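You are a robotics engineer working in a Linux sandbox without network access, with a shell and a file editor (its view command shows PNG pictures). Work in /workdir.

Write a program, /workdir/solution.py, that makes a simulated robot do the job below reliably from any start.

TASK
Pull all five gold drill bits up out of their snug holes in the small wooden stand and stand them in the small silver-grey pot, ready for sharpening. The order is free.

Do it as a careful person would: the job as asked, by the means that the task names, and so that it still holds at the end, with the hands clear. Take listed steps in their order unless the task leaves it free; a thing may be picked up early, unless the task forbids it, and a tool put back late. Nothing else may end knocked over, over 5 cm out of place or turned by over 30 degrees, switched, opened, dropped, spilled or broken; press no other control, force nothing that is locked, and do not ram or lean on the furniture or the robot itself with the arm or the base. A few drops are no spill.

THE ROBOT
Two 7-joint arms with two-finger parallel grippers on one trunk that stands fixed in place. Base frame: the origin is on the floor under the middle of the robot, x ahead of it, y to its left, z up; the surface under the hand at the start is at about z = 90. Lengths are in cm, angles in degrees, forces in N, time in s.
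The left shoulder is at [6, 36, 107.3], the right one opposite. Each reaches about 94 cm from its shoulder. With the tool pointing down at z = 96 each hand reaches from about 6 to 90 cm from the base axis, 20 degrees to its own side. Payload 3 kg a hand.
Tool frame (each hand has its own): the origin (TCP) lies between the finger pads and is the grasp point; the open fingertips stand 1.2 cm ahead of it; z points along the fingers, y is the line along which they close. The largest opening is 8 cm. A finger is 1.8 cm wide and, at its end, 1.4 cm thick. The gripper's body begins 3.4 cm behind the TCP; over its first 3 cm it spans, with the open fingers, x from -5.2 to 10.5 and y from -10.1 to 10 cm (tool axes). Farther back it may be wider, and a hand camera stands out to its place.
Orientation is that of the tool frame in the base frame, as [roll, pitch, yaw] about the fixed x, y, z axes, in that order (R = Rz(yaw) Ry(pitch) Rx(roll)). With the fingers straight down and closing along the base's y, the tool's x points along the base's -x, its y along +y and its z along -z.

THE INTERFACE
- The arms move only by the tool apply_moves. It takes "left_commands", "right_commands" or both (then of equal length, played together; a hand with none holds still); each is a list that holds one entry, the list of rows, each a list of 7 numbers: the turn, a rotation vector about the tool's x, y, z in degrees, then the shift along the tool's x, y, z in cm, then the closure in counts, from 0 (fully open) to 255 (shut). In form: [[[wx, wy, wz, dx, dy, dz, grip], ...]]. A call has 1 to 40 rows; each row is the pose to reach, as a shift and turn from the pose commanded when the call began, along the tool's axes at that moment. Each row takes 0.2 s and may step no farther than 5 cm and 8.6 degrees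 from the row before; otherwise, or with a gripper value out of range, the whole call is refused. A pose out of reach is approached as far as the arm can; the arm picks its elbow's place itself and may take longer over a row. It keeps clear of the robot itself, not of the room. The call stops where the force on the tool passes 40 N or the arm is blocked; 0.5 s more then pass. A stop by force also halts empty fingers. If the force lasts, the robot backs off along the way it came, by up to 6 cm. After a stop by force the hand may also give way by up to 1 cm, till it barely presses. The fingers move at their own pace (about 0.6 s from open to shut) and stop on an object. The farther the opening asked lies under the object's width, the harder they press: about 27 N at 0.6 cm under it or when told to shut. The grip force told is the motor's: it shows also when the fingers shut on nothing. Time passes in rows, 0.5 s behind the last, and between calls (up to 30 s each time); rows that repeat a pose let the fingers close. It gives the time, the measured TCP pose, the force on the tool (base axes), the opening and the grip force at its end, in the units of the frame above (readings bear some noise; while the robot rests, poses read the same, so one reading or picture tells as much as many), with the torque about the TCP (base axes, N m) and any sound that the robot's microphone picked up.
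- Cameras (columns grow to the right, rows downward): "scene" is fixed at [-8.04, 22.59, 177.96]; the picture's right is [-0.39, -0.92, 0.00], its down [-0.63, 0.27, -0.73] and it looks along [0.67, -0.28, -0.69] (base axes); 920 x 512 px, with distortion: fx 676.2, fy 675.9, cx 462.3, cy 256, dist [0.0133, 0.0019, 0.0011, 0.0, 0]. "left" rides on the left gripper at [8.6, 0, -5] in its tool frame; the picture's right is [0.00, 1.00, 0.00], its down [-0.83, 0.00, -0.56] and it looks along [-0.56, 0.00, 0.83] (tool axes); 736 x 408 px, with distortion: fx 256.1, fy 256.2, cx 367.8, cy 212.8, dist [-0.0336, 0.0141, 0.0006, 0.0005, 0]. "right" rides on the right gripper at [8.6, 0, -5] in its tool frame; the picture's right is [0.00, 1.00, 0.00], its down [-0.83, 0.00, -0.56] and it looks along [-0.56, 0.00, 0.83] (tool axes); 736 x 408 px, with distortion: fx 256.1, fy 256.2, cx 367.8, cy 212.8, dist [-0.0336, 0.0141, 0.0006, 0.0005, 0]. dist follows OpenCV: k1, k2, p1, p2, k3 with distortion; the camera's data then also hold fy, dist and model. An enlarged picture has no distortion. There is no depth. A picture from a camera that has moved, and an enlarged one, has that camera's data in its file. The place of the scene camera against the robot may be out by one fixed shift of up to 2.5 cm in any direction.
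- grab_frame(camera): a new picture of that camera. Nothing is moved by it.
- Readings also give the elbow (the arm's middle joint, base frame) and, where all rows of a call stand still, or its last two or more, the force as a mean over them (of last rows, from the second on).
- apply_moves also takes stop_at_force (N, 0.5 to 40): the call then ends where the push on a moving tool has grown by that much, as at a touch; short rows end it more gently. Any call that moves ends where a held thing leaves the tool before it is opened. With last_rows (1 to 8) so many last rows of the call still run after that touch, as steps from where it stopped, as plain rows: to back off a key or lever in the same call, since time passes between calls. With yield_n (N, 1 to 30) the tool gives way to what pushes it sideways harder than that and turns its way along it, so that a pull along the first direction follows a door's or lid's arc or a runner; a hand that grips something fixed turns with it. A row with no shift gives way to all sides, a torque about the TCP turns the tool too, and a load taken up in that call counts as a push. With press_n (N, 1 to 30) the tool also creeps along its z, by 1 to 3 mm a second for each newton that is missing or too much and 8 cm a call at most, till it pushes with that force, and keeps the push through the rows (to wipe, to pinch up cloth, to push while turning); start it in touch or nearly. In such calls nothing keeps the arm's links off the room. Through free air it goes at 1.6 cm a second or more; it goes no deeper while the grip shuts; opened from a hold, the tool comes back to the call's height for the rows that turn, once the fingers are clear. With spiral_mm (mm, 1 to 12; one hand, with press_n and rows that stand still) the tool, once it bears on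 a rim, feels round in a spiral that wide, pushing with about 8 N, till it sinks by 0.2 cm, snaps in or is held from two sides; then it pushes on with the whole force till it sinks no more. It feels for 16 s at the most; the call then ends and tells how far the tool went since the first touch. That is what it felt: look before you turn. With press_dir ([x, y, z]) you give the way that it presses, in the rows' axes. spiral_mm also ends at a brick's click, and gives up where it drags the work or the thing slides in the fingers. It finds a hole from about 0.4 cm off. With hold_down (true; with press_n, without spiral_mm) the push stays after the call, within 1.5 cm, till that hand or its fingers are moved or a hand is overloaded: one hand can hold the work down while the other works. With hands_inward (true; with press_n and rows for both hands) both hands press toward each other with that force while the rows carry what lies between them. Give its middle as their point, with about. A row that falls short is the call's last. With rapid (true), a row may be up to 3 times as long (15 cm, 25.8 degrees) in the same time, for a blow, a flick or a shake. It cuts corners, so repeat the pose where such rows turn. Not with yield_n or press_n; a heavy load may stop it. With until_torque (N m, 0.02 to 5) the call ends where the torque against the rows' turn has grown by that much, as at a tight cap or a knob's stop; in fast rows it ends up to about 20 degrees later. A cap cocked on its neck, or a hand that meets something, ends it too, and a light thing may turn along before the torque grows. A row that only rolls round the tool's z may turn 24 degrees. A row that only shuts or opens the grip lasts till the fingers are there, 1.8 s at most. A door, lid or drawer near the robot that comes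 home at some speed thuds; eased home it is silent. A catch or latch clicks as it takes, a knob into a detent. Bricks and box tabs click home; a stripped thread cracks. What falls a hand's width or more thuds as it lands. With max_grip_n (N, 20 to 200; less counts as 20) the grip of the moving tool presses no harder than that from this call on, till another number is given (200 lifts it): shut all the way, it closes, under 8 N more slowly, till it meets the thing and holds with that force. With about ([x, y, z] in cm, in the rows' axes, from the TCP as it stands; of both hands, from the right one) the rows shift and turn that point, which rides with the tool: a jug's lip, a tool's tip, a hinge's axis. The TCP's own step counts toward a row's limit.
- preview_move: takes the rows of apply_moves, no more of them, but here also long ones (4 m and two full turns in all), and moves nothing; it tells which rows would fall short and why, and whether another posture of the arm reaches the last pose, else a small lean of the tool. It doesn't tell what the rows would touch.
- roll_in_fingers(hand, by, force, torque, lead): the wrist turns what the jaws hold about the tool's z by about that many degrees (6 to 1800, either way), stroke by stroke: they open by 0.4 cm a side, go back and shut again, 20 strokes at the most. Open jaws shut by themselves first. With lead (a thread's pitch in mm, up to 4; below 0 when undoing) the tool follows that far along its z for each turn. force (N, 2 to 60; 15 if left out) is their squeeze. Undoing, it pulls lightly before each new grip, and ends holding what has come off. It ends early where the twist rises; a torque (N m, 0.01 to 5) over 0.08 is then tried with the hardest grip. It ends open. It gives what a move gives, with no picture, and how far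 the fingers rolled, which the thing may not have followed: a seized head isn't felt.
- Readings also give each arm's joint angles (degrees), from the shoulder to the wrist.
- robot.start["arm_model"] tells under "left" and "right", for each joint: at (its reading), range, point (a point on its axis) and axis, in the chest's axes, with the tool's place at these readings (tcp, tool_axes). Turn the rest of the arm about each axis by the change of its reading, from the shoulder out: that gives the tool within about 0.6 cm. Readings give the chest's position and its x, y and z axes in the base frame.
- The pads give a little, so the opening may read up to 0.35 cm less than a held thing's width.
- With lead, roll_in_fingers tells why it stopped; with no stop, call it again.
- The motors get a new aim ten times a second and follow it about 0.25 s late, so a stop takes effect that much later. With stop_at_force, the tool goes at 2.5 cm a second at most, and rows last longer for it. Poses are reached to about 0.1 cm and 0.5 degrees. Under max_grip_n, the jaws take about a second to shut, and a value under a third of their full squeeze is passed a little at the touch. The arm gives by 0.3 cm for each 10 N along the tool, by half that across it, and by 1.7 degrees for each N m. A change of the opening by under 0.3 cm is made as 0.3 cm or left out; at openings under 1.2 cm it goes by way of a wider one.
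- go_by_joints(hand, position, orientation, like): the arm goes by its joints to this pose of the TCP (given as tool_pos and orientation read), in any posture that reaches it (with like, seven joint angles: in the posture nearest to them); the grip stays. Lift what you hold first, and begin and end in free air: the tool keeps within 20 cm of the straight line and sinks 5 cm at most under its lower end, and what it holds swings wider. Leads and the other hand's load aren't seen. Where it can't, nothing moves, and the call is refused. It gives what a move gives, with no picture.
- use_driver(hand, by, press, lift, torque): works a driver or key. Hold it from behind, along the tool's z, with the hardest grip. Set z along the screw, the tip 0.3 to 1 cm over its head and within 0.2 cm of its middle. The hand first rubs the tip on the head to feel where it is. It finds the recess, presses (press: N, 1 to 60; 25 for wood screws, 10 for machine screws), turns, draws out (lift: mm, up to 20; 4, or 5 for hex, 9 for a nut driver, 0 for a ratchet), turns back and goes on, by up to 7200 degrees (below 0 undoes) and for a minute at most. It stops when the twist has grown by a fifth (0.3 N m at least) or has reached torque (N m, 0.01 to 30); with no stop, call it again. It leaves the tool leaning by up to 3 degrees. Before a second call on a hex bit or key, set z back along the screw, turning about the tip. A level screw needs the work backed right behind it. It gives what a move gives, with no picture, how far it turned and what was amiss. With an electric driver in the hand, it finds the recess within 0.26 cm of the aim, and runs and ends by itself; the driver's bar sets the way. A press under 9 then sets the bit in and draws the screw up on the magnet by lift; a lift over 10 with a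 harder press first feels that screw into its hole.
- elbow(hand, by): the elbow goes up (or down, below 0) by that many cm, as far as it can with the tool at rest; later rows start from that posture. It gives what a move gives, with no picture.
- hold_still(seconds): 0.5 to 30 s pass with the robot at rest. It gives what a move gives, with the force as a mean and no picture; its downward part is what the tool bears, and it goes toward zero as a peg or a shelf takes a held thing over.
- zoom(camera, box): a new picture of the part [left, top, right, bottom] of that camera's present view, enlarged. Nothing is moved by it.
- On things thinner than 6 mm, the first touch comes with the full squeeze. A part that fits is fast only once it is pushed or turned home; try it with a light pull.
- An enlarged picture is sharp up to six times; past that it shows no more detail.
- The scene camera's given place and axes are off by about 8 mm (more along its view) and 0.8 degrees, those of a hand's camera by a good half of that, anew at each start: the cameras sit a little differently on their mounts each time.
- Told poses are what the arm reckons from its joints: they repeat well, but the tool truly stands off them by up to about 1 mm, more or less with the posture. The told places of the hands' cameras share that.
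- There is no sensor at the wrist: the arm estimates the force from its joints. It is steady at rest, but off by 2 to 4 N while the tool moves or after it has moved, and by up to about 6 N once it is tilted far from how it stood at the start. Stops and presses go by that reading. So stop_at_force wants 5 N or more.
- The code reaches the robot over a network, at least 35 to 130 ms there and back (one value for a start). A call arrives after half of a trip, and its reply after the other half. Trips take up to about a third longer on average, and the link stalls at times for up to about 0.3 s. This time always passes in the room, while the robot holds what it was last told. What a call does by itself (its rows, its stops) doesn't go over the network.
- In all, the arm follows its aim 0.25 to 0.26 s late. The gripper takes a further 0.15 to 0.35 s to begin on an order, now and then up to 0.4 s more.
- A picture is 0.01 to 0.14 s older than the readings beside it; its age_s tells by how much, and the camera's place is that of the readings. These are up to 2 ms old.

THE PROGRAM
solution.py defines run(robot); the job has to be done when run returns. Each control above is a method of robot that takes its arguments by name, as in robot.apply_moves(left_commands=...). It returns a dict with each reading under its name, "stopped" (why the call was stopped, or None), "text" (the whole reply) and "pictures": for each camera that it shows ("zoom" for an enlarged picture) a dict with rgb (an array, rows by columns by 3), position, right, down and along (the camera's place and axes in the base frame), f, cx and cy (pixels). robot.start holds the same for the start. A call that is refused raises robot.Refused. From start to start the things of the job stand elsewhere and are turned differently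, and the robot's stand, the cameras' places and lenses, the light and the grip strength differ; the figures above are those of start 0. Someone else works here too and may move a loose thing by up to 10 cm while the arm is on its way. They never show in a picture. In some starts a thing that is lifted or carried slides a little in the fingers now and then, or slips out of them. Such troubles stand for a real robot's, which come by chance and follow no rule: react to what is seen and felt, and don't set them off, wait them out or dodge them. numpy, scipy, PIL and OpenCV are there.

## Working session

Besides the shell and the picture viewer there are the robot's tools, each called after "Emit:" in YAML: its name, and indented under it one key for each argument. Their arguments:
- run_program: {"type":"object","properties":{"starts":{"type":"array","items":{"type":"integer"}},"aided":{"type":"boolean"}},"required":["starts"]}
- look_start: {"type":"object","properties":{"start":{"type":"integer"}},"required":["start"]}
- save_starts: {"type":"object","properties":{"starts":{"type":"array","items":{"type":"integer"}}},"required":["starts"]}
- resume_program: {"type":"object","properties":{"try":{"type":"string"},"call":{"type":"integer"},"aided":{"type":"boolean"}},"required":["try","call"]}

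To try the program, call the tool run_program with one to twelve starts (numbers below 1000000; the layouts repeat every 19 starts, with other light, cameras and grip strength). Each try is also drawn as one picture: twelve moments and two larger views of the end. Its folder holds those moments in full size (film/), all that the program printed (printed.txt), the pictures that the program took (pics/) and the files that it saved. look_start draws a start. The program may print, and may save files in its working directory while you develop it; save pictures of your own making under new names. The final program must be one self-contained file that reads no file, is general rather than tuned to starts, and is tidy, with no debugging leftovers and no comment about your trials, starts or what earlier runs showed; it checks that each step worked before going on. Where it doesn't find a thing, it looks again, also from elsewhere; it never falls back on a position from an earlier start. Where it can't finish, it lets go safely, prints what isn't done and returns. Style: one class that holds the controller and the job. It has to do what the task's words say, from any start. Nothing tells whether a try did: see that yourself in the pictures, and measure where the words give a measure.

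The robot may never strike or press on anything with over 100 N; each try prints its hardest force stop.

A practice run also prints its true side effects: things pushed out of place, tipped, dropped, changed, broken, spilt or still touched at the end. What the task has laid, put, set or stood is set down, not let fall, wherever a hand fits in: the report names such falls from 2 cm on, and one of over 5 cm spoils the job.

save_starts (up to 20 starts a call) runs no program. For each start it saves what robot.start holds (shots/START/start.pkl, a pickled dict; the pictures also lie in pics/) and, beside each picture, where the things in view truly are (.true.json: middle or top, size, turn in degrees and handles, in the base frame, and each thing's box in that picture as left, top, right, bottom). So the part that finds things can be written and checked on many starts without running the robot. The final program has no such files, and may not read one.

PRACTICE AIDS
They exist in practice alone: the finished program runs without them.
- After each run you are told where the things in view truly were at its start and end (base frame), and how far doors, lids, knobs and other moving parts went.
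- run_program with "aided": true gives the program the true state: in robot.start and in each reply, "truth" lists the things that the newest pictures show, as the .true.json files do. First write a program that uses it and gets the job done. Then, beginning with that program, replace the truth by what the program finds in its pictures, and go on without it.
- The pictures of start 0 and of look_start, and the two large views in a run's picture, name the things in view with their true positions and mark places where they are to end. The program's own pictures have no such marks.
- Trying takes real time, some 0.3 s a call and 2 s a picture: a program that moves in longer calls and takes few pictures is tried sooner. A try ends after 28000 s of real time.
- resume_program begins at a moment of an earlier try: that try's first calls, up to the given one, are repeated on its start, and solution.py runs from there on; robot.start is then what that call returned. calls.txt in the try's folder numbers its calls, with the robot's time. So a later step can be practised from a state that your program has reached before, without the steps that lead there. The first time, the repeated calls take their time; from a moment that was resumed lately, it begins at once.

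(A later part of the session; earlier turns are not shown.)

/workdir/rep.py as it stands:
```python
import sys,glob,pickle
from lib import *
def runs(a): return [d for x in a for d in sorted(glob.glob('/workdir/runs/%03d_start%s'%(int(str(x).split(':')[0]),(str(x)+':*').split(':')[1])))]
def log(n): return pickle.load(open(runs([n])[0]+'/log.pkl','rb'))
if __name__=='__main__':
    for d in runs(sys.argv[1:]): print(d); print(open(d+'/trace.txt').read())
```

Emit:
run_program:
  starts: [43,45,47,49]
  aided: true

```text
start 43: the program ran to its end; ended at 444 s after 220 calls; force stops 0; side effects: none; picture: runs/031_start43/film.png
truly, at the start (base frame, cm): drill bit middle [61.5, 72.9, 97.5], turned -45.0 degrees; brush pot middle [56.7, 57.9, 94.3], turned 95.0 degrees; drill bit middle [59.4, 75.0, 97.1], turned -45.0 degrees; drill bit middle [57.2, 77.1, 96.7], turned -45.0 degrees; drill bit middle [55.1, 79.2, 96.3], turned -45.0 degrees; drill bit middle [53.0, 81.3, 95.9], turned -45.0 degrees; chuck guard middle [54.6, 33.6, 127.3], turned to 0.0 degrees (shut 0.0, open 100.0); drill press chuck middle [56.6, 35.4, 125.9], turned to 0.0 degrees (shut 0.0, open 360.0); sisal buffing wheel middle [29.0, 62.9, 106.0], turned to 0.0 degrees (shut 0.0, open 360.0); tapper slider middle [84.9, 2.9, 115.6], slid to 0.04 (shut 0.0, open 4.1); drilled steel plate middle [61.5, 7.8, 90.5], turned -48.0 degrees; tapper crank middle [88.7, 0.4, 120.0], turned to 0.0 degrees (shut 0.0, open 360.0); plain steel plate middle [26.1, 44.6, 90.5], turned -48.0 degrees
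truly, at the end (base frame, cm): drill bit middle [58.7, 58.1, 97.1], turned -75.0 degrees; brush pot middle [56.7, 57.9, 94.3], turned 95.0 degrees; drill bit middle [55.9, 56.8, 96.7], turned -70.0 degrees; drill bit middle [57.4, 56.9, 96.1], turned -138.0 degrees; drill bit middle [56.6, 59.4, 95.9], turned -36.0 degrees; drill bit middle [58.2, 58.7, 95.6], turned -65.0 degrees; sisal buffing wheel middle [29.0, 62.9, 106.0], turned to -2.4 degrees (shut 0.0, open 360.0); tapper slider middle [84.9, 2.9, 115.6], slid to 0.04 (shut 0.0, open 4.1); drilled steel plate middle [61.5, 7.8, 90.5], turned -48.0 degrees; chuck guard middle [54.6, 33.6, 127.3], turned to 0.0 degrees (shut 0.0, open 100.0); drill press chuck middle [56.6, 35.4, 125.9], turned to 0.0 degrees (shut 0.0, open 360.0); tapper crank middle [88.7, 0.4, 120.0], turned to 0.0 degrees (shut 0.0, open 360.0)
truly, parts that move: chuck guard turns from 0 (shut) to 100 (open) degrees: 0 at the start, 0 to 0 on the way, 0 at the end; drill press chuck turns from 0 (shut) to 360 (open) degrees: 0 at the start, 0 to 0 on the way, 0 at the end; sisal buffing wheel turns from 0 (shut) to 360 (open) degrees: 0 at the start, -3.4 to 0 on the way, -2.4 at the end; tapper slider slides from 0 (shut) to 41 (open) mm: 0.4 at the start, 0.4 to 0.4 on the way, 0.4 at the end; tapper crank turns from 0 (shut) to 360 (open) degrees: 0 at the start, 0 to 0 on the way, 0 at the end; tapper spindle slides from 0 (shut) to 12 (open) mm: 0 at the start, 0 to 0 on the way, 0 at the end; drill press speed dial turns from 0 (shut) to 120 (open) degrees: 0 at the start, 0 to 0 on the way, 0 at the end; buffing machine switch turns from 0 (shut) to 50 (open) degrees: -0 at the start, -0 to -0 on the way, -0 at the end
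Trouble: a bit slipped out of the fingers
Trouble: the hand found no room to take a bit to the pot
Trouble: the hand found no room to take a bit to the pot
Trouble: a bit could not be stood in the pot
Done: all five bits stand in the pot.
t=444 cpu=106 calls=221

start 45: the program ran to its end; ended at 440 s after 212 calls; force stops 0; side effects: none; picture: runs/031_start45/film.png
truly, at the start (base frame, cm): drill bit middle [75.0, 8.0, 97.5], turned -90.0 degrees; brush pot middle [46.8, 13.7, 94.3], turned 53.0 degrees; drill bit middle [75.0, 11.0, 97.1], turned -90.0 degrees; drill bit middle [75.0, 14.0, 96.7], turned -90.0 degrees; drill bit middle [75.0, 17.0, 96.3], turned -90.0 degrees; drill bit middle [75.0, 20.0, 95.9], turned -90.0 degrees; chuck guard middle [42.4, -14.9, 127.3], turned to 0.0 degrees (shut 0.0, open 100.0); drill press chuck middle [45.0, -15.0, 125.9], turned to 0.0 degrees (shut 0.0, open 360.0); sisal buffing wheel middle [45.0, 24.0, 106.0], turned to 0.0 degrees (shut 0.0, open 360.0); buffing machine switch middle [36.4, 45.0, 95.2], turned to -0.0 degrees (shut 0.0, open 50.0); cotton buffing wheel middle [45.0, 66.0, 106.0], turned to 0.0 degrees (shut 0.0, open 360.0); door knob middle [28.0, 25.0, 92.4], turned -90.0 degrees; plain steel plate middle [30.0, 13.0, 90.5], turned -93.0 degrees; compound box middle [70.0, 47.0, 92.0], turned -82.0 degrees
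truly, at the end (base frame, cm): drill bit middle [46.1, 14.8, 97.1], turned 133.0 degrees; brush pot middle [46.8, 13.7, 94.3], turned 53.0 degrees; drill bit middle [47.3, 12.3, 96.5], turned 151.0 degrees; drill bit middle [46.6, 13.7, 96.3], turned -4.0 degrees; drill bit middle [45.1, 13.6, 95.9], turned -101.0 degrees; drill bit middle [45.9, 12.9, 95.3], turned -107.0 degrees; drill press chuck middle [45.0, -15.0, 125.9], turned to 0.0 degrees (shut 0.0, open 360.0); chuck guard middle [42.4, -14.9, 127.3], turned to 0.0 degrees (shut 0.0, open 100.0); sisal buffing wheel middle [45.0, 24.0, 106.0], turned to 0.0 degrees (shut 0.0, open 360.0); tapper crank middle [43.0, -62.5, 120.0], turned to 0.0 degrees (shut 0.0, open 360.0); tapper slider middle [42.0, -58.0, 115.6], slid to 0.04 (shut 0.0, open 4.1); tapper spindle middle [43.0, -58.0, 115.1], slid to 0.0 (shut 0.0, open 1.2)
truly, parts that move: chuck guard turns from 0 (shut) to 100 (open) degrees: 0 at the start, 0 to 0 on the way, 0 at the end; drill press chuck turns from 0 (shut) to 360 (open) degrees: 0 at the start, 0 to 0 on the way, 0 at the end; sisal buffing wheel turns from 0 (shut) to 360 (open) degrees: 0 at the start, 0 to 0 on the way, 0 at the end; buffing machine switch turns from 0 (shut) to 50 (open) degrees: -0 at the start, -0 to -0 on the way, -0 at the end; cotton buffing wheel turns from 0 (shut) to 360 (open) degrees: 0 at the start, 0 to 0 on the way, 0 at the end; tapper crank turns from 0 (shut) to 360 (open) degrees: 0 at the start, 0 to 0 on the way, 0 at the end; tapper slider slides from 0 (shut) to 41 (open) mm: 0.4 at the start, 0.4 to 0.4 on the way, 0.4 at the end; tapper spindle slides from 0 (shut) to 12 (open) mm: 0 at the start, 0 to 0 on the way, 0 at the end
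Trouble: a bit slipped out of the fingers
Trouble: the hand found no room to take a bit to the pot
Trouble: a bit slipped out of the fingers
Trouble: the fingers did not get the bit
Done: all five bits stand in the pot.
t=440 cpu=105 calls=213

start 47: the program ran to its end; ended at 470 s after 225 calls; force stops 0; side effects: none; picture: runs/031_start47/film.png
truly, at the start (base frame, cm): drill bit middle [80.0, 23.0, 97.5], turned -90.0 degrees; brush pot middle [42.8, 22.3, 94.3], turned 82.0 degrees; drill bit middle [80.0, 26.0, 97.1], turned -90.0 degrees; drill bit middle [80.0, 29.0, 96.7], turned -90.0 degrees; drill bit middle [80.0, 32.0, 96.3], turned -90.0 degrees; drill bit middle [80.0, 35.0, 95.9], turned -90.0 degrees; chuck guard middle [47.4, 0.1, 127.3], turned to 0.0 degrees (shut 0.0, open 100.0); drill press chuck middle [50.0, 0.0, 125.9], turned to 0.0 degrees (shut 0.0, open 360.0); drill press quill middle [50.0, 0.0, 136.0], slid to -0.0 (shut -0.1, open 6.2); sisal buffing wheel middle [50.0, 39.0, 106.0], turned to 0.0 degrees (shut 0.0, open 360.0); door knob middle [33.0, 40.0, 92.4], turned -90.0 degrees; drilled steel plate middle [34.0, -23.0, 90.5], turned -93.0 degrees; buffing machine switch middle [41.4, 60.0, 95.2], turned to -0.0 degrees (shut 0.0, open 50.0); plain steel plate middle [35.0, 28.0, 90.5], turned -94.0 degrees; tapper slider middle [47.0, -43.0, 115.6], slid to 0.04 (shut 0.0, open 4.1); tapper spindle middle [48.0, -43.0, 115.1], slid to 0.0 (shut 0.0, open 1.2)
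truly, at the end (base frame, cm): drill bit middle [43.2, 22.4, 97.1], turned 124.0 degrees; brush pot middle [42.8, 22.3, 94.3], turned 82.0 degrees; drill bit middle [42.5, 21.0, 96.7], turned -123.0 degrees; drill bit middle [42.2, 23.7, 96.3], turned 24.0 degrees; drill bit middle [41.8, 22.1, 95.6], turned -65.0 degrees; drill bit middle [43.2, 20.6, 95.4], turned -108.0 degrees; sisal buffing wheel middle [50.0, 39.0, 106.0], turned to 0.0 degrees (shut 0.0, open 360.0); drill press chuck middle [50.0, 0.0, 125.9], turned to 0.0 degrees (shut 0.0, open 360.0); chuck guard middle [47.4, 0.1, 127.3], turned to 0.0 degrees (shut 0.0, open 100.0); drill press quill middle [50.0, 0.0, 136.0], slid to -0.0 (shut -0.1, open 6.2); tapper slider middle [47.0, -43.0, 115.6], slid to 0.04 (shut 0.0, open 4.1); tapper spindle middle [48.0, -43.0, 115.1], slid to 0.0 (shut 0.0, open 1.2); tapper crank middle [48.0, -47.5, 120.0], turned to 0.0 degrees (shut 0.0, open 360.0); plain steel plate middle [35.0, 28.0, 90.5], turned -94.0 degrees; door knob middle [33.0, 40.0, 92.4], turned -90.0 degrees
truly, parts that move: chuck guard turns from 0 (shut) to 100 (open) degrees: 0 at the start, 0 to 0 on the way, 0 at the end; drill press chuck turns from 0 (shut) to 360 (open) degrees: 0 at the start, 0 to 0 on the way, 0 at the end; drill press quill slides from -1 (shut) to 62 (open) mm: -0 at the start, -0 to -0 on the way, -0 at the end; sisal buffing wheel turns from 0 (shut) to 360 (open) degrees: 0 at the start, 0 to 0 on the way, 0 at the end; buffing machine switch turns from 0 (shut) to 50 (open) degrees: -0 at the start, -0 to -0 on the way, -0 at the end; tapper slider slides from 0 (shut) to 41 (open) mm: 0.4 at the start, 0.4 to 0.4 on the way, 0.4 at the end; tapper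 spindle slides from 0 (shut) to 12 (open) mm: 0 at the start, 0 to 0 on the way, 0 at the end; tapper crank turns from 0 (shut) to 360 (open) degrees: 0 at the start, 0 to 0 on the way, 0 at the end
Trouble: a bit slipped out of the fingers
Trouble: a bit could not be stood in the pot
Trouble: a bit slipped out of the fingers
Trouble: the hand found no room to take a bit to the pot
Trouble: the hand found no room to take a bit to the pot
Done: all five bits stand in the pot.
t=470 cpu=112 calls=226

start 49: the program ran to its end; ended at 363 s after 198 calls; force stops 1, the hardest at 119 N; side effects: bit was dropped, not set down; picture: runs/031_start49/film.png
truly, at the start (base frame, cm): drill bit middle [75.0, 18.0, 97.5], turned -90.0 degrees; brush pot middle [27.8, 13.5, 94.3], turned -89.0 degrees; drill bit middle [75.0, 21.0, 97.1], turned -90.0 degrees; drill bit middle [75.0, 24.0, 96.7], turned -90.0 degrees; drill bit middle [75.0, 27.0, 96.3], turned -90.0 degrees; drill bit middle [75.0, 30.0, 95.9], turned -90.0 degrees; spray can middle [83.0, -37.0, 100.0], turned -90.0 degrees; oil bottle middle [75.0, -27.0, 98.5], turned -90.0 degrees; sisal buffing wheel middle [45.0, 34.0, 106.0], turned to 0.0 degrees (shut 0.0, open 360.0); buffing machine switch middle [36.4, 55.0, 95.2], turned to -0.0 degrees (shut 0.0, open 50.0); cotton buffing wheel middle [45.0, 76.0, 106.0], turned to 0.0 degrees (shut 0.0, open 360.0); door knob middle [28.0, 35.0, 92.4], turned -90.0 degrees; drill press chuck middle [45.0, -5.0, 125.9], turned to 0.0 degrees (shut 0.0, open 360.0); compound box middle [70.0, 57.0, 92.0], turned -82.0 degrees; chuck guard middle [42.4, -4.9, 127.3], turned to 0.0 degrees (shut 0.0, open 100.0); aluminum strip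 middle [67.8, -70.6, 90.1], turned -10.0 degrees
truly, at the end (base frame, cm): drill bit middle [27.4, 14.6, 97.1], turned 152.0 degrees; brush pot middle [28.1, 13.5, 94.3], turned -94.0 degrees; drill bit middle [29.2, 14.2, 96.7], turned -97.0 degrees; drill bit middle [27.6, 12.0, 95.9], turned 13.0 degrees; drill bit middle [29.4, 12.2, 95.5], turned -89.0 degrees; spray can middle [83.0, -37.0, 100.0], turned -90.0 degrees; oil bottle middle [75.0, -27.0, 98.5], turned -90.0 degrees; sisal buffing wheel middle [45.0, 34.0, 106.0], turned to 0.0 degrees (shut 0.0, open 360.0); drill press speed dial middle [50.0, 2.5, 143.0], turned to 0.0 degrees (shut 0.0, open 120.0); drill press chuck middle [45.0, -5.0, 125.9], turned to 0.0 degrees (shut 0.0, open 360.0); chuck guard middle [42.4, -4.9, 127.3], turned to 0.0 degrees (shut 0.0, open 100.0); tapper slider middle [42.0, -48.0, 115.6], slid to 0.04 (shut 0.0, open 4.1); tapper crank middle [43.0, -52.5, 120.0], turned to 0.0 degrees (shut 0.0, open 360.0); drill press switch middle [37.4, -5.0, 144.2], turned to -0.0 degrees (shut 0.0, open 50.0); plain steel plate middle [30.0, 23.0, 90.5], turned -93.0 degrees; door knob middle [28.0, 35.0, 92.4], turned -90.0 degrees
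truly, parts that move: sisal buffing wheel turns from 0 (shut) to 360 (open) degrees: 0 at the start, 0 to 0 on the way, 0 at the end; buffing machine switch turns from 0 (shut) to 50 (open) degrees: -0 at the start, -0 to -0 on the way, -0 at the end; cotton buffing wheel turns from 0 (shut) to 360 (open) degrees: 0 at the start, 0 to 0 on the way, 0 at the end; drill press chuck turns from 0 (shut) to 360 (open) degrees: 0 at the start, 0 to 0 on the way, 0 at the end; chuck guard turns from 0 (shut) to 100 (open) degrees: 0 at the start, 0 to 0 on the way, 0 at the end; drill press speed dial turns from 0 (shut) to 120 (open) degrees: 0 at the start, 0 to 0 on the way, 0 at the end; drill press quill slides from -1 (shut) to 62 (open) mm: -0 at the start, -0 to -0 on the way, -0 at the end; drill press switch turns from 0 (shut) to 50 (open) degrees: -0 at the start, -0 to -0 on the way, -0 at the end
Trouble: the arm was stopped on its way: stopped (left hand): the force on the tool passed its limit at 119 N (the readings are from after the stop); the commanded pose is now the measured one
Trouble: a bit slipped out of the fingers
Trouble: a bit slipped out of the fingers
Trouble: a bit slipped out of the fingers
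Done: all five bits stand in the pot.
t=363 cpu=55 calls=199
```

```bash
cd /workdir && cat runs/031_start49/trace.txt | cut -c1-200; cat t_calls.py
```

```text
0 0 spot 41.61
1 5 look 0.62 [-14.6    4.53 122.79]
3 8 spot 60.98
3 8 look 0.62 [ -2.44  11.19 119.55]
5 12 stand [75.1  23.89 -0.    0.  ] [-0.42  0.42 -0.52  0.01  0.01  0.  ] [93. 80.]
5 12 look 0.43 [  0.92   5.96 114.14]
8 17 stand [75.07 23.98  0.   -0.  ] [-0.08  0.23 -0.58  0.01  0.01  0.  ] [ 90.  81. 121.]
8 17 look 0.28 [  1.02  -4.69 113.81]
11 20 stand [75.04 24.02  0.   -0.01] [-0.22  0.02 -0.62 -0.    0.01  0.01] [ 92.  71. 121.  77.]
11 20 posts [2.   1.98 1.93 1.88 1.86 0.23 0.19]
11 20 idle 54.72
12 20 look 1.0 [-31.54   9.01 120.03]
15 26 pot_in [-45.92  13.28] [-45.92  13.28] -0.04 [-44.95  10.39] 0.43
15 26 look 0.7 [ -8.33 -11.44 115.21]
17 29 pot_in [  0.16 -19.84] [  0.16 -19.84] -0.04 [ -4.84 -17.64] 0.23
17 29 look 0.29 [ -4.38 -10.42 111.89]
19 31 pot_in [  5.76 -18.88] [  5.76 -18.88] 0.0 [  2.04 -17.64] 0.05
19 31 look 1.73 [-45.03 -34.71 114.85]
24 STOP go_by_joints stopped (left hand): the force on the tool passed its limit at 119 N (the readings are from after the stop); the commanded pose is now the measured one
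25 47 look 0.51 [-33.73   2.44 122.84]
29 51 look 0.17 [-38.52   2.08 121.59]
31 53 pot_in [-45.28   8.64] [-45.64   8.47] 0.48 [-45.64   8.47] 0.46
31 53 look 0.41 [-30.94  17.07 121.06]
33 55 look 0.31 [-36.77  -1.63 122.5 ]
35 57 look 0.14 [-40.    -3.07 122.02]
37 58 pot_in [-47.04 -10.72] [-46.93 -10.78] 1.03 [-46.93 -10.78] 1.03
37 58 look 0.32 [-37.3   -8.73 116.99]
39 61 confirm [-46.96 -10.73] [1.03 1.16]
39 61 plan [-0.  -0.   9.7] 1.33 2.47 [ 1.74 -1.18  0.16  0.    3.   -0.57]
44 72 grip 1.0 0.59 [-0.6  0.4 -1.5] [  0.07   6.07 100.5 ]
45 75 standing 2.46 [ 1.45 -1.2  -0.11 -0.26  3.06 -0.68]
49 80 pot_in [-46.96 -10.73] [-46.83 -10.59] 1.22 [-46.82 -10.58] 1.23
53 86 pot_in [-46.96 -10.73] [-46.97 -10.35] 1.4 [-46.96 -10.35] 1.4
53 86 down 0.0 0.11 [ 2.8  0.2 -0.3]
55 91 look 0.16 [-48.44  -9.5  113.87]
57 93 pot_in [-46.96 -10.73] [-46.75 -10.8 ] 1.36 [-46.75 -10.8 ] 1.36
57 93 look 0.27 [-42.25  -6.78 113.53]
59 95 pot_in [-46.96 -10.73] [-46.84 -10.94] 1.12 [-46.84 -10.94] 1.13
59 95 potted [0.68] [-45.52 -12.02]
59 95 plan [-0.  -0.  10.2] 1.35 2.38 [-0.86 -1.8  -0.51 -0.03  1.55 -0.81]
65 108 grip 1.0 0.7 [-0.2 -0.2  1.7] [ -0.01   3.   100.92]
66 111 standing 2.42 [-0.87 -1.9   0.31  0.57  1.81 -0.6 ]
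71 117 pot_in [-46.8  -10.86] [-46.79 -10.8 ] 1.42 [-46.79 -10.8 ] 1.4
75 125 pot_in [-46.8  -10.86] [-46.51 -10.83] 0.91 [-46.5  -10.83] 0.93
75 125 down 0.0 0.02 [-1.1 -1.4 -1.2]
77 130 look 0.07 [-46.39 -10.78 114.83]
79 131 pot_in [-46.8  -10.86] [-46.81 -10.87] 1.37 [-46.81 -10.88] 1.38
79 131 look 0.24 [-41.65 -11.89 112.5 ]
81 134 pot_in [-46.8  -10.86] [-46.96 -10.9 ] 1.19 [-46.96 -10.9 ] 1.19
81 134 potted [0.88 0.72] [-47.5  -12.35 -45.62 -12.05]
81 134 plan [-0. -0. 11.] 1.32 2.26 [ 1.76  1.08  0.06 -0.07 -0.09 -0.91]
87 149 grip 1.0 0.81 [-2.1 -0.7  0.2] [  0.03   0.04 101.8 ]
88 STOP apply_moves stopped in row 6 (left hand): the held thing left the tool; the commanded pose is now the measured one
89 152 look 0.51 [ -7.12  -3.43 115.07]
91 155 look 0.42 [ -6.83   6.42 116.97]
93 157 posts [0.94 0.96 0.98 0.02 0.01 0.02 0.02]
93 157 plan [-0. -0. 11.] 1.31 2.26 [ 1.48  0.92 -0.14 -0.   -0.14 -0.79]
97 168 grip 1.0 0.81 [-1.1 -1.9 -1. ] [ -0.03   0.02 101.7 ]
99 172 FORCED DROP at [ -4.15   2.19 109.91]
102 178 look 0.38 [ -2.9    4.65 118.87]
104 180 look 0.27 [ -9.     0.32 103.18]
106 184 look 1.73 [ -7.    -1.13 106.95]
108 187 look 1.76 [ -9.1   -4.48 104.59]
110 190 loose [-10.34   1.17  90.4    0.03   3.64  95.68] [0.51 0.66 0.81] [0.38 0.85 0.84] [0.75]
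110 190 plan [-6.9   0.    4.13] 2.54 10.16 [ 1.76 -1.44 -2.49  2.58  0.02  3.17]
110 190 plan [6.9  0.   4.13] 2.22 4.32 [-0.21  2.21 -0.24 -0.17 -1.1   1.6 ]
116 212 grip 1.0 0.67 [-0.1 -1.2  0.2] [-3.66  3.07 94.27]
117 215 standing 6.58 [-0.85  1.81 -2.77  2.6  -1.14  1.6 ]
117 215 look 2.17 [-41.23 -11.54 118.96]
118 218 slid 0.59
120 220 pot_in [-46.9  -10.89] [-46.99 -10.76] 1.41 [-46.98 -10.76] 1.41
125 230 down 0.0 -2.99 [-1.8  1.6  4.8]
127 235 look 0.4 [-47.47 -16.2  115.65]
129 237 pot_in [-46.9  -10.89] [-46.92 -10.8 ] 1.39 [-46.92 -10.8 ] 1.4
129 237 look 0.25 [-45.34 -10.68 114.6 ]
131 239 pot_in [-46.9  -10.89] [-46.9 -10.9] 1.14 [-46.9 -10.9] 1.15
131 239 potted [0.7  0.72 0.75] [-47.28 -12.43 -47.51 -12.32 -45.63 -12.01]
131 239 plan [-0.  -0.  11.8] 1.44 2.25 [ 1.94  1.22 -0.59 -0.2  -0.29 -0.39]
138 254 grip 1.0 0.9 [-1.1  0.   0.3] [ -0.07  -2.99 102.64]
139 STOP apply_moves stopped in row 6 (left hand): the held thing left the tool; the commanded pose is now the measured one
140 257 look 0.54 [ -4.24   3.64 111.68]
142 261 look 0.38 [ -5.92  11.05 116.02]
144 263 posts [1.   1.   0.02 0.01 0.   0.   0.01]
144 263 plan [-0.  -0.  11.8] 1.45 2.27 [ 1.88  1.25 -0.59 -0.34  2.91 -2.91]
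149 275 grip 1.0 0.9 [ 0.   0.4 -0.5] [  0.02  -2.94 102.63]
150 277 standing 2.27 [ 1.83  1.09 -0.27 -0.55  2.85 -0.05]
154 283 pot_in [-46.91 -10.86] [-46.76 -10.76] 1.31 [-46.76 -10.76] 1.31
158 291 pot_in [-46.91 -10.86] [-46.54 -10.4 ] 0.93 [-46.54 -10.4 ] 0.95
158 291 down 1.0 0.05 [-0.7  0.   0.1]
160 297 look 0.11 [-49.66 -11.33 115.14]
162 298 pot_in [-46.91 -10.86] [-46.65 -10.8 ] 1.31 [-46.65 -10.81] 1.32
162 298 look 0.28 [-46.92  -5.28 113.77]
164 301 pot_in [-46.91 -10.86] [-46.72 -10.97] 1.43 [-46.72 -10.97] 1.43
164 301 potted [0.82 0.75 0.74 0.72] [-45.83 -10.22 -47.49 -12.68 -47.27 -12.34 -45.47 -12.38]
164 301 plan [-0.  -0.  12.6] 2.27 2.56 [-1.03  1.66 -0.21  0.46  0.85 -0.81]
164 301 plan [-5.32 -0.   11.42] 0.95 1.97 [-1.41  1.76  0.04  0.42  1.08 -0.5 ]
171 316 grip 1.0 1.01 [0.3 0.1 1.5] [  0.03  -5.99 103.43]
172 319 standing 1.98 [-1.17  1.52  0.25  0.03  1.08 -0.58]
177 325 pot_in [-46.67 -10.88] [-46.62 -10.92] 1.27 [-46.62 -10.92] 1.27
181 333 pot_in [-46.67 -10.88] [-46.68 -11.09] 1.12 [-46.67 -11.08] 1.11
181 333 down 0.0 0.04 [0.  1.2 1. ]
183 339 look 0.19 [-44.76 -15.28 117.09]
186 342 pot_in [-46.67 -10.88] [-46.64 -10.83] 1.28 [-46.64 -10.83] 1.28
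186 342 look 0.29 [-45.09 -11.56 115.56]
188 344 pot_in [-46.67 -10.88] [-46.92 -10.89] 1.3 [-46.92 -10.88] 1.3
188 344 potted [0.98 0.94 0.84 0.85 0.53] [-47.63  -9.67 -45.87 -10.19 -45.51 -10.25 -47.31 -12.31 -45.51 -12.35]
188 344 look 0.31 [-48.76 -11.71 109.64]
190 349 pot_in [-46.71 -10.85] [-46.95 -10.82] 1.24 [-46.96 -10.83] 1.22
190 349 potted [0.97 0.92 0.95 0.85 0.67] [-47.81  -9.67 -46.05 -10.19 -45.69 -10.25 -47.49 -12.32 -45.69 -12.35]
190 349 look 1.15 [ -9.09  -0.74 118.34]
193 357 look 0.32 [-10.11  11.12 115.58]
195 359 posts [0.02 0.03 0.03 0.03 0.02 0.02 0.03]
195 359 look 0.56 [-29.    -0.53 127.77]
198 363 pot_in [-46.89 -10.85] [-46.76 -10.58] 1.24 [-46.76 -10.58] 1.23
from rep import *
D=log(sys.argv[1]); L=D['log']; TB=D['to_bench']; h=D['hand']
for k in range(int(sys.argv[2]),int(sys.argv[3])+1):
    n,a,o=L[k]
    if isinstance(o,str): print(k,n,'REF',o[:100]); continue
    if n=='grab_frame':
        print(k,[(min(t['size']),tf(TB,t['centre']).round(1).tolist(),t['tilt']) for t in o.get('truth',[]) if t['name']=='drill bit' and (len(sys.argv)<5 or min(t['size'])==float(sys.argv[4]))]); continue
    Rm=TB[:3,:3]@Ro.from_euler('xyz',o[h+'_orientation'],degrees=True).as_matrix()
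    print(k,n[:5],tf(TB,o[h+'_tool_pos']).round(1),'z',Rm[:,2].round(2),'x',Rm[:,0].round(2),o[h+'_force'],o[h+'_width'],(o.get('stopped') or '')[20:70], tf(TB,a['position']).round(1) if 'position' in a and o.get('stopped') else '')
```

View /workdir/runs/031_start49/film.png

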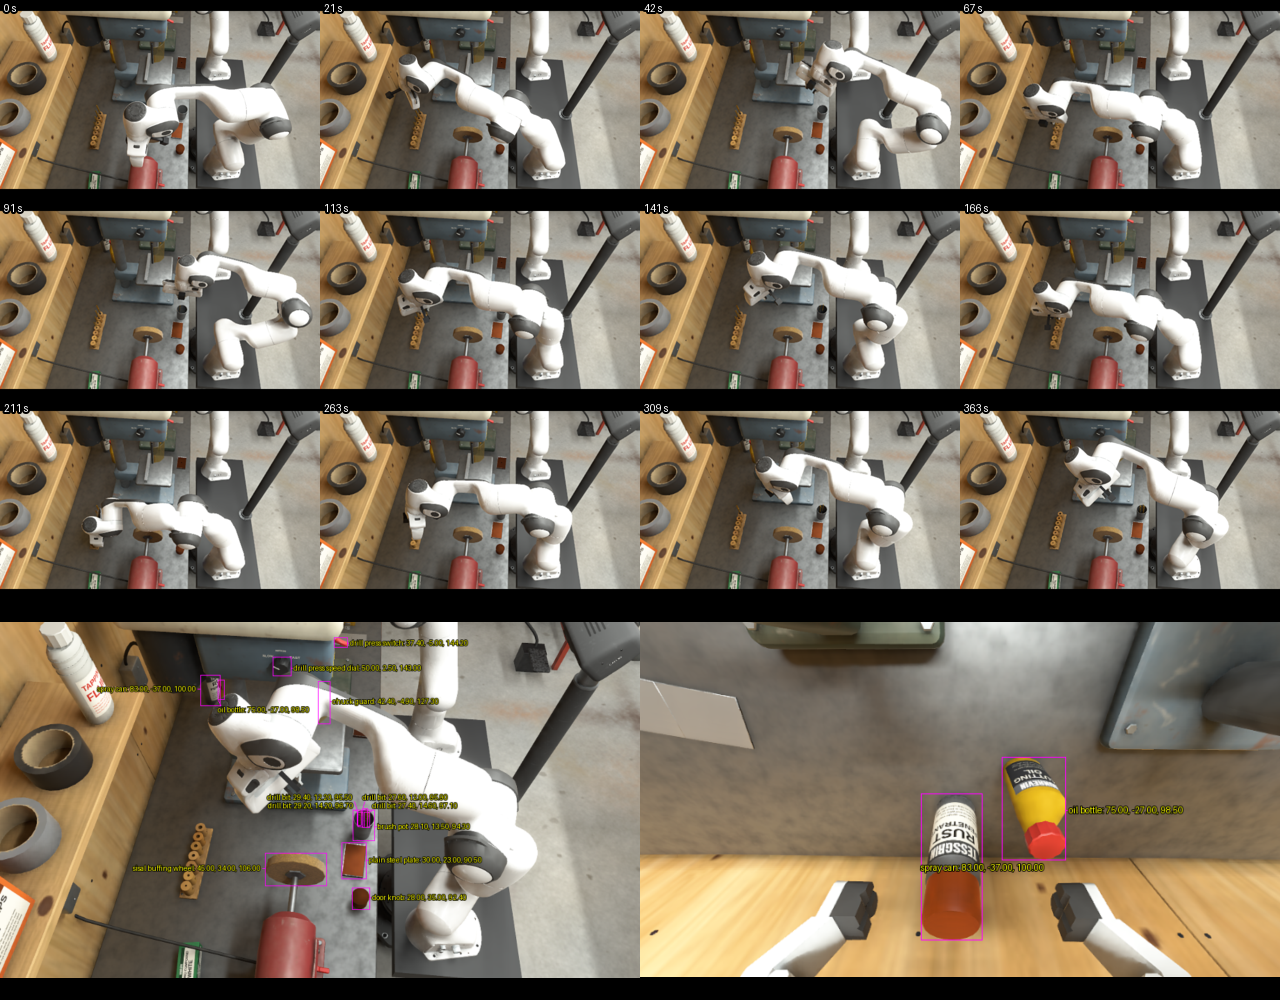

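```bash
cd /workdir && python t_calls.py 31:49 19 27; python t_calls.py 31:49 108 132 0.8;  python t_calls.py 31:49 186 198; cat rep.py; cat pv.py
```

```text
19 [(1.0, [-0.0, -6.0, 97.5], 0), (0.9, [-0.0, -3.0, 97.1], 0), (0.8, [-0.0, -0.0, 96.7], 0), (0.7, [-0.1, 3.0, 96.3], 0), (0.6, [-0.1, 6.0, 95.9], 0)]
20 go_by [-14.9  -4.2 119.6] z [ 0.35  0.16 -0.92] x [0.01 0.98 0.18] [0.8, 0.6, -1.1] 3.0  
21 go_by [-26.9   2.8 124.5] z [ 0.3   0.36 -0.88] x [-0.91  0.38 -0.15] [0.7, -0.9, -0.3] 3.0  
22 go_by [-40.   -9.2 120.1] z [ 0.27  0.13 -0.95] x [-0.45 -0.86 -0.25] [0.4, 0.0, -0.6] 3.0  
23 go_by [-44.9 -13.7 110.9] z [ 0.34  0.47 -0.82] x [-0.93  0.29 -0.22] [-0.9, -1.8, -0.6] 3.0  
24 go_by [-48.6 -16.8  98.4] z [ 0.11  0.41 -0.9 ] x [-0.9   0.43  0.08] [-0.9, -0.3, 5.8] 3.02  the force on the tool passed its limit at 119 N ( [-49.  -16.2  96.6]
25 apply [-50.6 -16.7 100.4] z [ 0.11  0.41 -0.91] x [-0.9   0.42  0.08] [-0.6, -1.0, -1.4] 3.0  
26 go_by [-48.2 -15.6 104.2] z [ 0.12  0.41 -0.9 ] x [-0.92  0.39  0.05] [-1.8, 1.6, -2.9] 3.0  
27 go_by [-40.4  -9.1 112.4] z [ 0.13  0.17 -0.98] x [-0.98 -0.16 -0.16] [-1.7, -1.4, -1.7] 3.0  
108 [(0.8, [-5.3, 2.5, 93.1], 63)]
109 go_by [ -9.1  -4.5 104.6] z [ 0.02 -0.1  -0.99] x [ 0.98 -0.19  0.04] [0.1, 0.0, 1.6] 0.0  
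110 [(0.8, [-5.3, 2.5, 93.1], 63)]
111 apply [ -9.   -4.5 104.6] z [ 0.02 -0.1  -0.99] x [ 0.98 -0.18  0.04] [0.1, 0.0, 1.6] 2.1  
112 go_by [ -6.2  -0.9 103.6] z [ 0.02 -0.25 -0.97] x [ 0.04  0.97 -0.25] [-1.0, 0.8, -0.3] 2.1  
113 go_by [ -3.6   3.  103. ] z [ 0.05 -0.37 -0.93] x [-1.   -0.05 -0.03] [-1.5, -0.9, 0.3] 2.1  
114 apply [-3.7  3.  95.5] z [ 0.05 -0.37 -0.93] x [-1.   -0.05 -0.04] [-0.8, 0.5, 1.5] 2.1  
115 apply [-3.7  3.1 94.3] z [ 0.05 -0.37 -0.93] x [-1.   -0.05 -0.04] [0.0, -0.9, -0.2] 2.1  
116 apply [-3.7  3.1 94.3] z [ 0.05 -0.37 -0.93] x [-1.   -0.05 -0.03] [-0.1, -1.2, 0.2] 0.67  
117 apply [ -3.7   3.  102.9] z [ 0.05 -0.37 -0.93] x [-1.   -0.04 -0.04] [-0.5, -0.1, 0.2] 0.67  
118 go_by [-21.5  -6.9 114.9] z [-0.12 -0.39 -0.91] x [-0.41  0.86 -0.31] [-0.2, -0.9, 1.3] 0.59  
119 go_by [-41.2 -11.5 118.9] z [-0.27 -0.36 -0.89] x [ 0.6   0.66 -0.45] [-0.2, -0.3, 0.0] 0.59  
120 [(0.8, [-42.1, -12.7, 114.7], 2)]
121 go_by [-46.9  -9.6 112.6] z [-0.68 -0.36 -0.64] x [ 0.55  0.32 -0.77] [0.0, 0.9, 1.0] 0.59  
122 apply [-48.9  -9.  112. ] z [-0.78 -0.38 -0.5 ] x [ 0.47  0.18 -0.86] [-2.3, 1.3, 1.9] 0.59  
123 apply [-48.7  -9.1 112. ] z [-0.78 -0.38 -0.5 ] x [ 0.47  0.18 -0.86] [-2.4, 3.4, 1.2] 0.59  
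124 apply [-47.9  -9.1  99.9] z [-0.78 -0.37 -0.5 ] x [ 0.47  0.17 -0.87] [-1.8, 1.6, 4.8] 0.59  
125 [(0.8, [-51.1, -10.6, 97.1], 34)]
126 apply [-47.9  -9.1  99.9] z [-0.78 -0.37 -0.5 ] x [ 0.47  0.18 -0.87] [-1.7, 2.5, 5.7] 1.51  
127 apply [-48.8  -9.1 111.9] z [-0.78 -0.38 -0.5 ] x [ 0.47  0.18 -0.86] [0.1, 1.2, 1.1] 1.51  
128 go_by [-47.5 -16.2 115.6] z [-0.12  0.04 -0.99] x [ 0.99  0.05 -0.12] [-1.6, 1.5, -0.5] 1.51  
129 [(0.8, [-54.2, -21.2, 5.0], 90)]
130 go_by [-45.3 -10.7 114.6] z [-0.07  0.08 -0.99] x [0.58 0.82 0.02] [-0.3, -1.3, -0.4] 1.51  
131 [(0.8, [-54.2, -21.2, 5.0], 90)]
132 apply [-45.3 -10.7 114.6] z [-0.07  0.08 -0.99] x [0.58 0.82 0.02] [-1.3, -0.7, -0.2] 2.21  
186 [(1.0, [-47.6, -9.7, 97.1], 0), (0.9, [-45.8, -10.1, 96.7], 0), (0.8, [-54.2, -21.2, 5.0], 90), (0.7, [-47.4, -12.3, 95.9], 0), (0.6, [-45.6, -12.1, 95.5], 0)]
187 go_by [-45.1 -11.5 115.6] z [ 0.02 -0.04 -1.  ] x [ 0.25  0.97 -0.04] [-1.9, -0.8, 0.3] 1.71  
188 [(1.0, [-47.6, -9.7, 97.1], 0), (0.9, [-45.8, -10.1, 96.7], 0), (0.8, [-54.2, -21.2, 5.0], 90), (0.7, [-47.4, -12.3, 95.9], 0), (0.6, [-45.6, -12.1, 95.5], 0)]
189 go_by [-48.7 -11.7 109.6] z [-0.    0.21 -0.98] x [0.99 0.13 0.02] [-0.5, 1.0, 1.1] 1.71  
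190 [(1.0, [-47.6, -9.7, 97.1], 0), (0.9, [-45.8, -10.1, 96.7], 0), (0.8, [-54.2, -21.2, 5.0], 90), (0.7, [-47.4, -12.3, 95.9], 0), (0.6, [-45.6, -12.1, 95.5], 0)]
191 go_by [-39.6  -7.5 117.6] z [-0.13  0.08 -0.99] x [ 0.56  0.83 -0.01] [-0.3, 0.3, -1.3] 1.71  
192 go_by [ -9.   -0.7 118.3] z [ 0.1  -0.17 -0.98] x [-0.91 -0.41 -0.02] [-2.4, -0.2, -0.4] 1.71  
193 [(1.0, [-47.6, -9.7, 97.1], 0), (0.9, [-45.8, -10.1, 96.7], 0), (0.8, [-54.2, -21.2, 5.0], 90), (0.7, [-47.4, -12.3, 95.9], 0), (0.6, [-45.6, -12.1, 95.5], 0)]
194 go_by [-10.1  11.  115.6] z [-0.08 -0.2  -0.98] x [-0.88 -0.44  0.16] [-0.3, 0.7, 0.4] 1.71  
195 [(1.0, [-47.6, -9.7, 97.1], 0), (0.9, [-45.8, -10.1, 96.7], 0), (0.8, [-54.2, -21.2, 5.0], 90), (0.7, [-47.4, -12.3, 95.9], 0), (0.6, [-45.6, -12.1, 95.5], 0)]
196 go_by [-20.4   0.5 117.7] z [-0.35 -0.21 -0.91] x [-0.94  0.12  0.33] [0.2, 0.2, -1.2] 1.71  
197 go_by [-29.   -0.5 127.7] z [-0.38 -0.07 -0.92] x [-0.65  0.73  0.21] [-0.8, 0.0, 0.1] 1.71  
198 [(1.0, [-47.6, -9.7, 97.1], 0), (0.9, [-45.8, -10.1, 96.7], 0), (0.8, [-54.2, -21.2, 5.0], 90), (0.7, [-47.4, -12.3, 95.9], 0), (0.6, [-45.6, -12.1, 95.5], 0)]
import sys,glob,pickle
from lib import *
def runs(a): return [d for x in a for d in sorted(glob.glob('/workdir/runs/%03d_start%s'%(int(str(x).split(':')[0]),(str(x)+':*').split(':')[1])))]
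def log(n): return pickle.load(open(runs([n])[0]+'/log.pkl','rb'))
if __name__=='__main__':
    for d in runs(sys.argv[1:]): print(d); print(open(d+'/trace.txt').read())
# python pv.py N:start:k ...  -> sheet of the pictures
import sys
from rep import *
from overlay import sheet
ims=[]; C={}
for a in sys.argv[1:]:
    n,s,k=a.split(':'); key=n+':'+s
    if key not in C: C[key]=log(key)['log']
    p=list(C[key][int(k)][2]['pictures'].values())[0]; im=cv2.resize(np.ascontiguousarray(p['rgb']),(644,357),interpolation=cv2.INTER_AREA)
    cv2.putText(im,a,(5,15),0,.5,(0,255,0)); ims.append(im)
sheet(ims,2)
```

View /workdir/runs/031_start49/film/02.png

```text
The path /workdir/runs/031_start49/film/02.png does not exist. Please provide a valid path.
```

```bash
cd /workdir && ls *.py && cat ed.py && cat t_stray.py | head -60; ls runs | wc -l; du -sh runs
```

```text
armmodel.py
cams.py
det.py
devtail.py
devtest.py
e1.py
e2.py
e3.py
e4.py
e5.py
e6.py
ed.py
lib.py
mk_rimcrops.py
mk_rimset.py
moved.py
ov1.py
ov2.py
ov3.py
overlay.py
plan_dev.py
potfit.py
pv.py
rep.py
sm.py
solution.py
standfit.py
summ.py
summ2.py
t_calls.py
t_count.py
t_first.py
t_first2.py
t_first3.py
t_first4.py
t_first5.py
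t_flat.py
t_loose.py
t_loose2.py
t_loose3.py
t_low.py
t_near.py
t_park.py
t_pick.py
t_plan.py
t_pot.py
t_push.py
t_ref.py
t_ref2.py
t_ref3.py
t_ref4.py
t_ref5.py
t_refit.py
t_rim.py
t_rim2.py
t_rim3.py
t_rod.py
t_route.py
t_slip.py
t_slips.py
t_spot.py
t_st.py
t_stand.py
t_stray.py
tr.py
tri.py
def sub(f,a,b):
    f='/workdir/parts/p%d.py'%f if isinstance(f,int) else f
    s=open(f).read(); assert s.count(a)==1,(f,a,s.count(a)); open(f,'w').write(s.replace(a,b))
# single-view streak scores on all views taken while a bit was loose
from t_rod import *
from rep import runs
import re,multiprocessing as mp
def one(d):
    m=re.search(r'(\d+)_start(\d+)',d); n=f'{int(m[1])}:{m[2]}'; b=replay(n); out=[]; b.verbose=0; T={}; h=b.hand; w=8
    for k,(nm,a,o) in enumerate(b.L):
        if isinstance(o,str): continue
        w=o.get(h+'_width',w)
        if nm not in('grab_frame','start'): continue
        T.update(truth(b,k))
        if nm=='start' or a['camera']!=h or not any(kk[0]=='b' for kk in T): continue
        b.pot=[p[:2] for kk,(p,_) in T.items() if kk[0]=='b'][0]; loose=[]; b.bits=[]
        for kk,(p,tl) in T.items():
            if kk[0]!='d' or (np.linalg.norm(p[:2]-b.pot)<3 and p[2]>94): continue
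            if abs(p[0])<.3 and tl<3 and p[2]<98: b.bits.append(dict(diameter=kk[1],ends=p+np.outer([-.5,.5],[0,0,5.5+8*kk[1]])))
            elif p[2]<97: loose.append((p,tl))
        if not loose or k%2: continue
        v=view(b,k); b.map_things(); G=b.streak_guesses(v,dict(length=11.9)); p,tl=loose[0]; eye=b.camera_pose(v)[:3,3]
        q=p+np.array([0,0,2*(tl<80)]); q=q+(90.4-q[2])*(eye-q)/(eye-q)[2]; hit=0
        for s,e in G:
            ok=np.linalg.norm(e.mean(0)[:2]-q[:2])<6; hit=max(hit,ok*s)
            if not ok: out.append((n,k,round(float(s),2),e.mean(0)[:2].round(0).tolist(),False))
        if v['sees'](p[None])[0]: out.append((n,k,round(float(hit),2),tl,True))
    return out
if __name__=='__main__':
    R=sum(mp.Pool(2).map(one,runs(sys.argv[1:])),[])
    for nm,f in (('lying',lambda r:r[3]>80),('other',lambda r:r[3]<=80)):
        t=[r[2] for r in R if r[4] and f(r)]; print(nm,len(t),np.percentile(t,[5,10,25,50,75]))
    F=sorted([r for r in R if not r[4]],key=lambda r:-r[2]); print(len(F),'false'); [print(f[:4]) for f in F[:14]]
104
6.0G	runs
```

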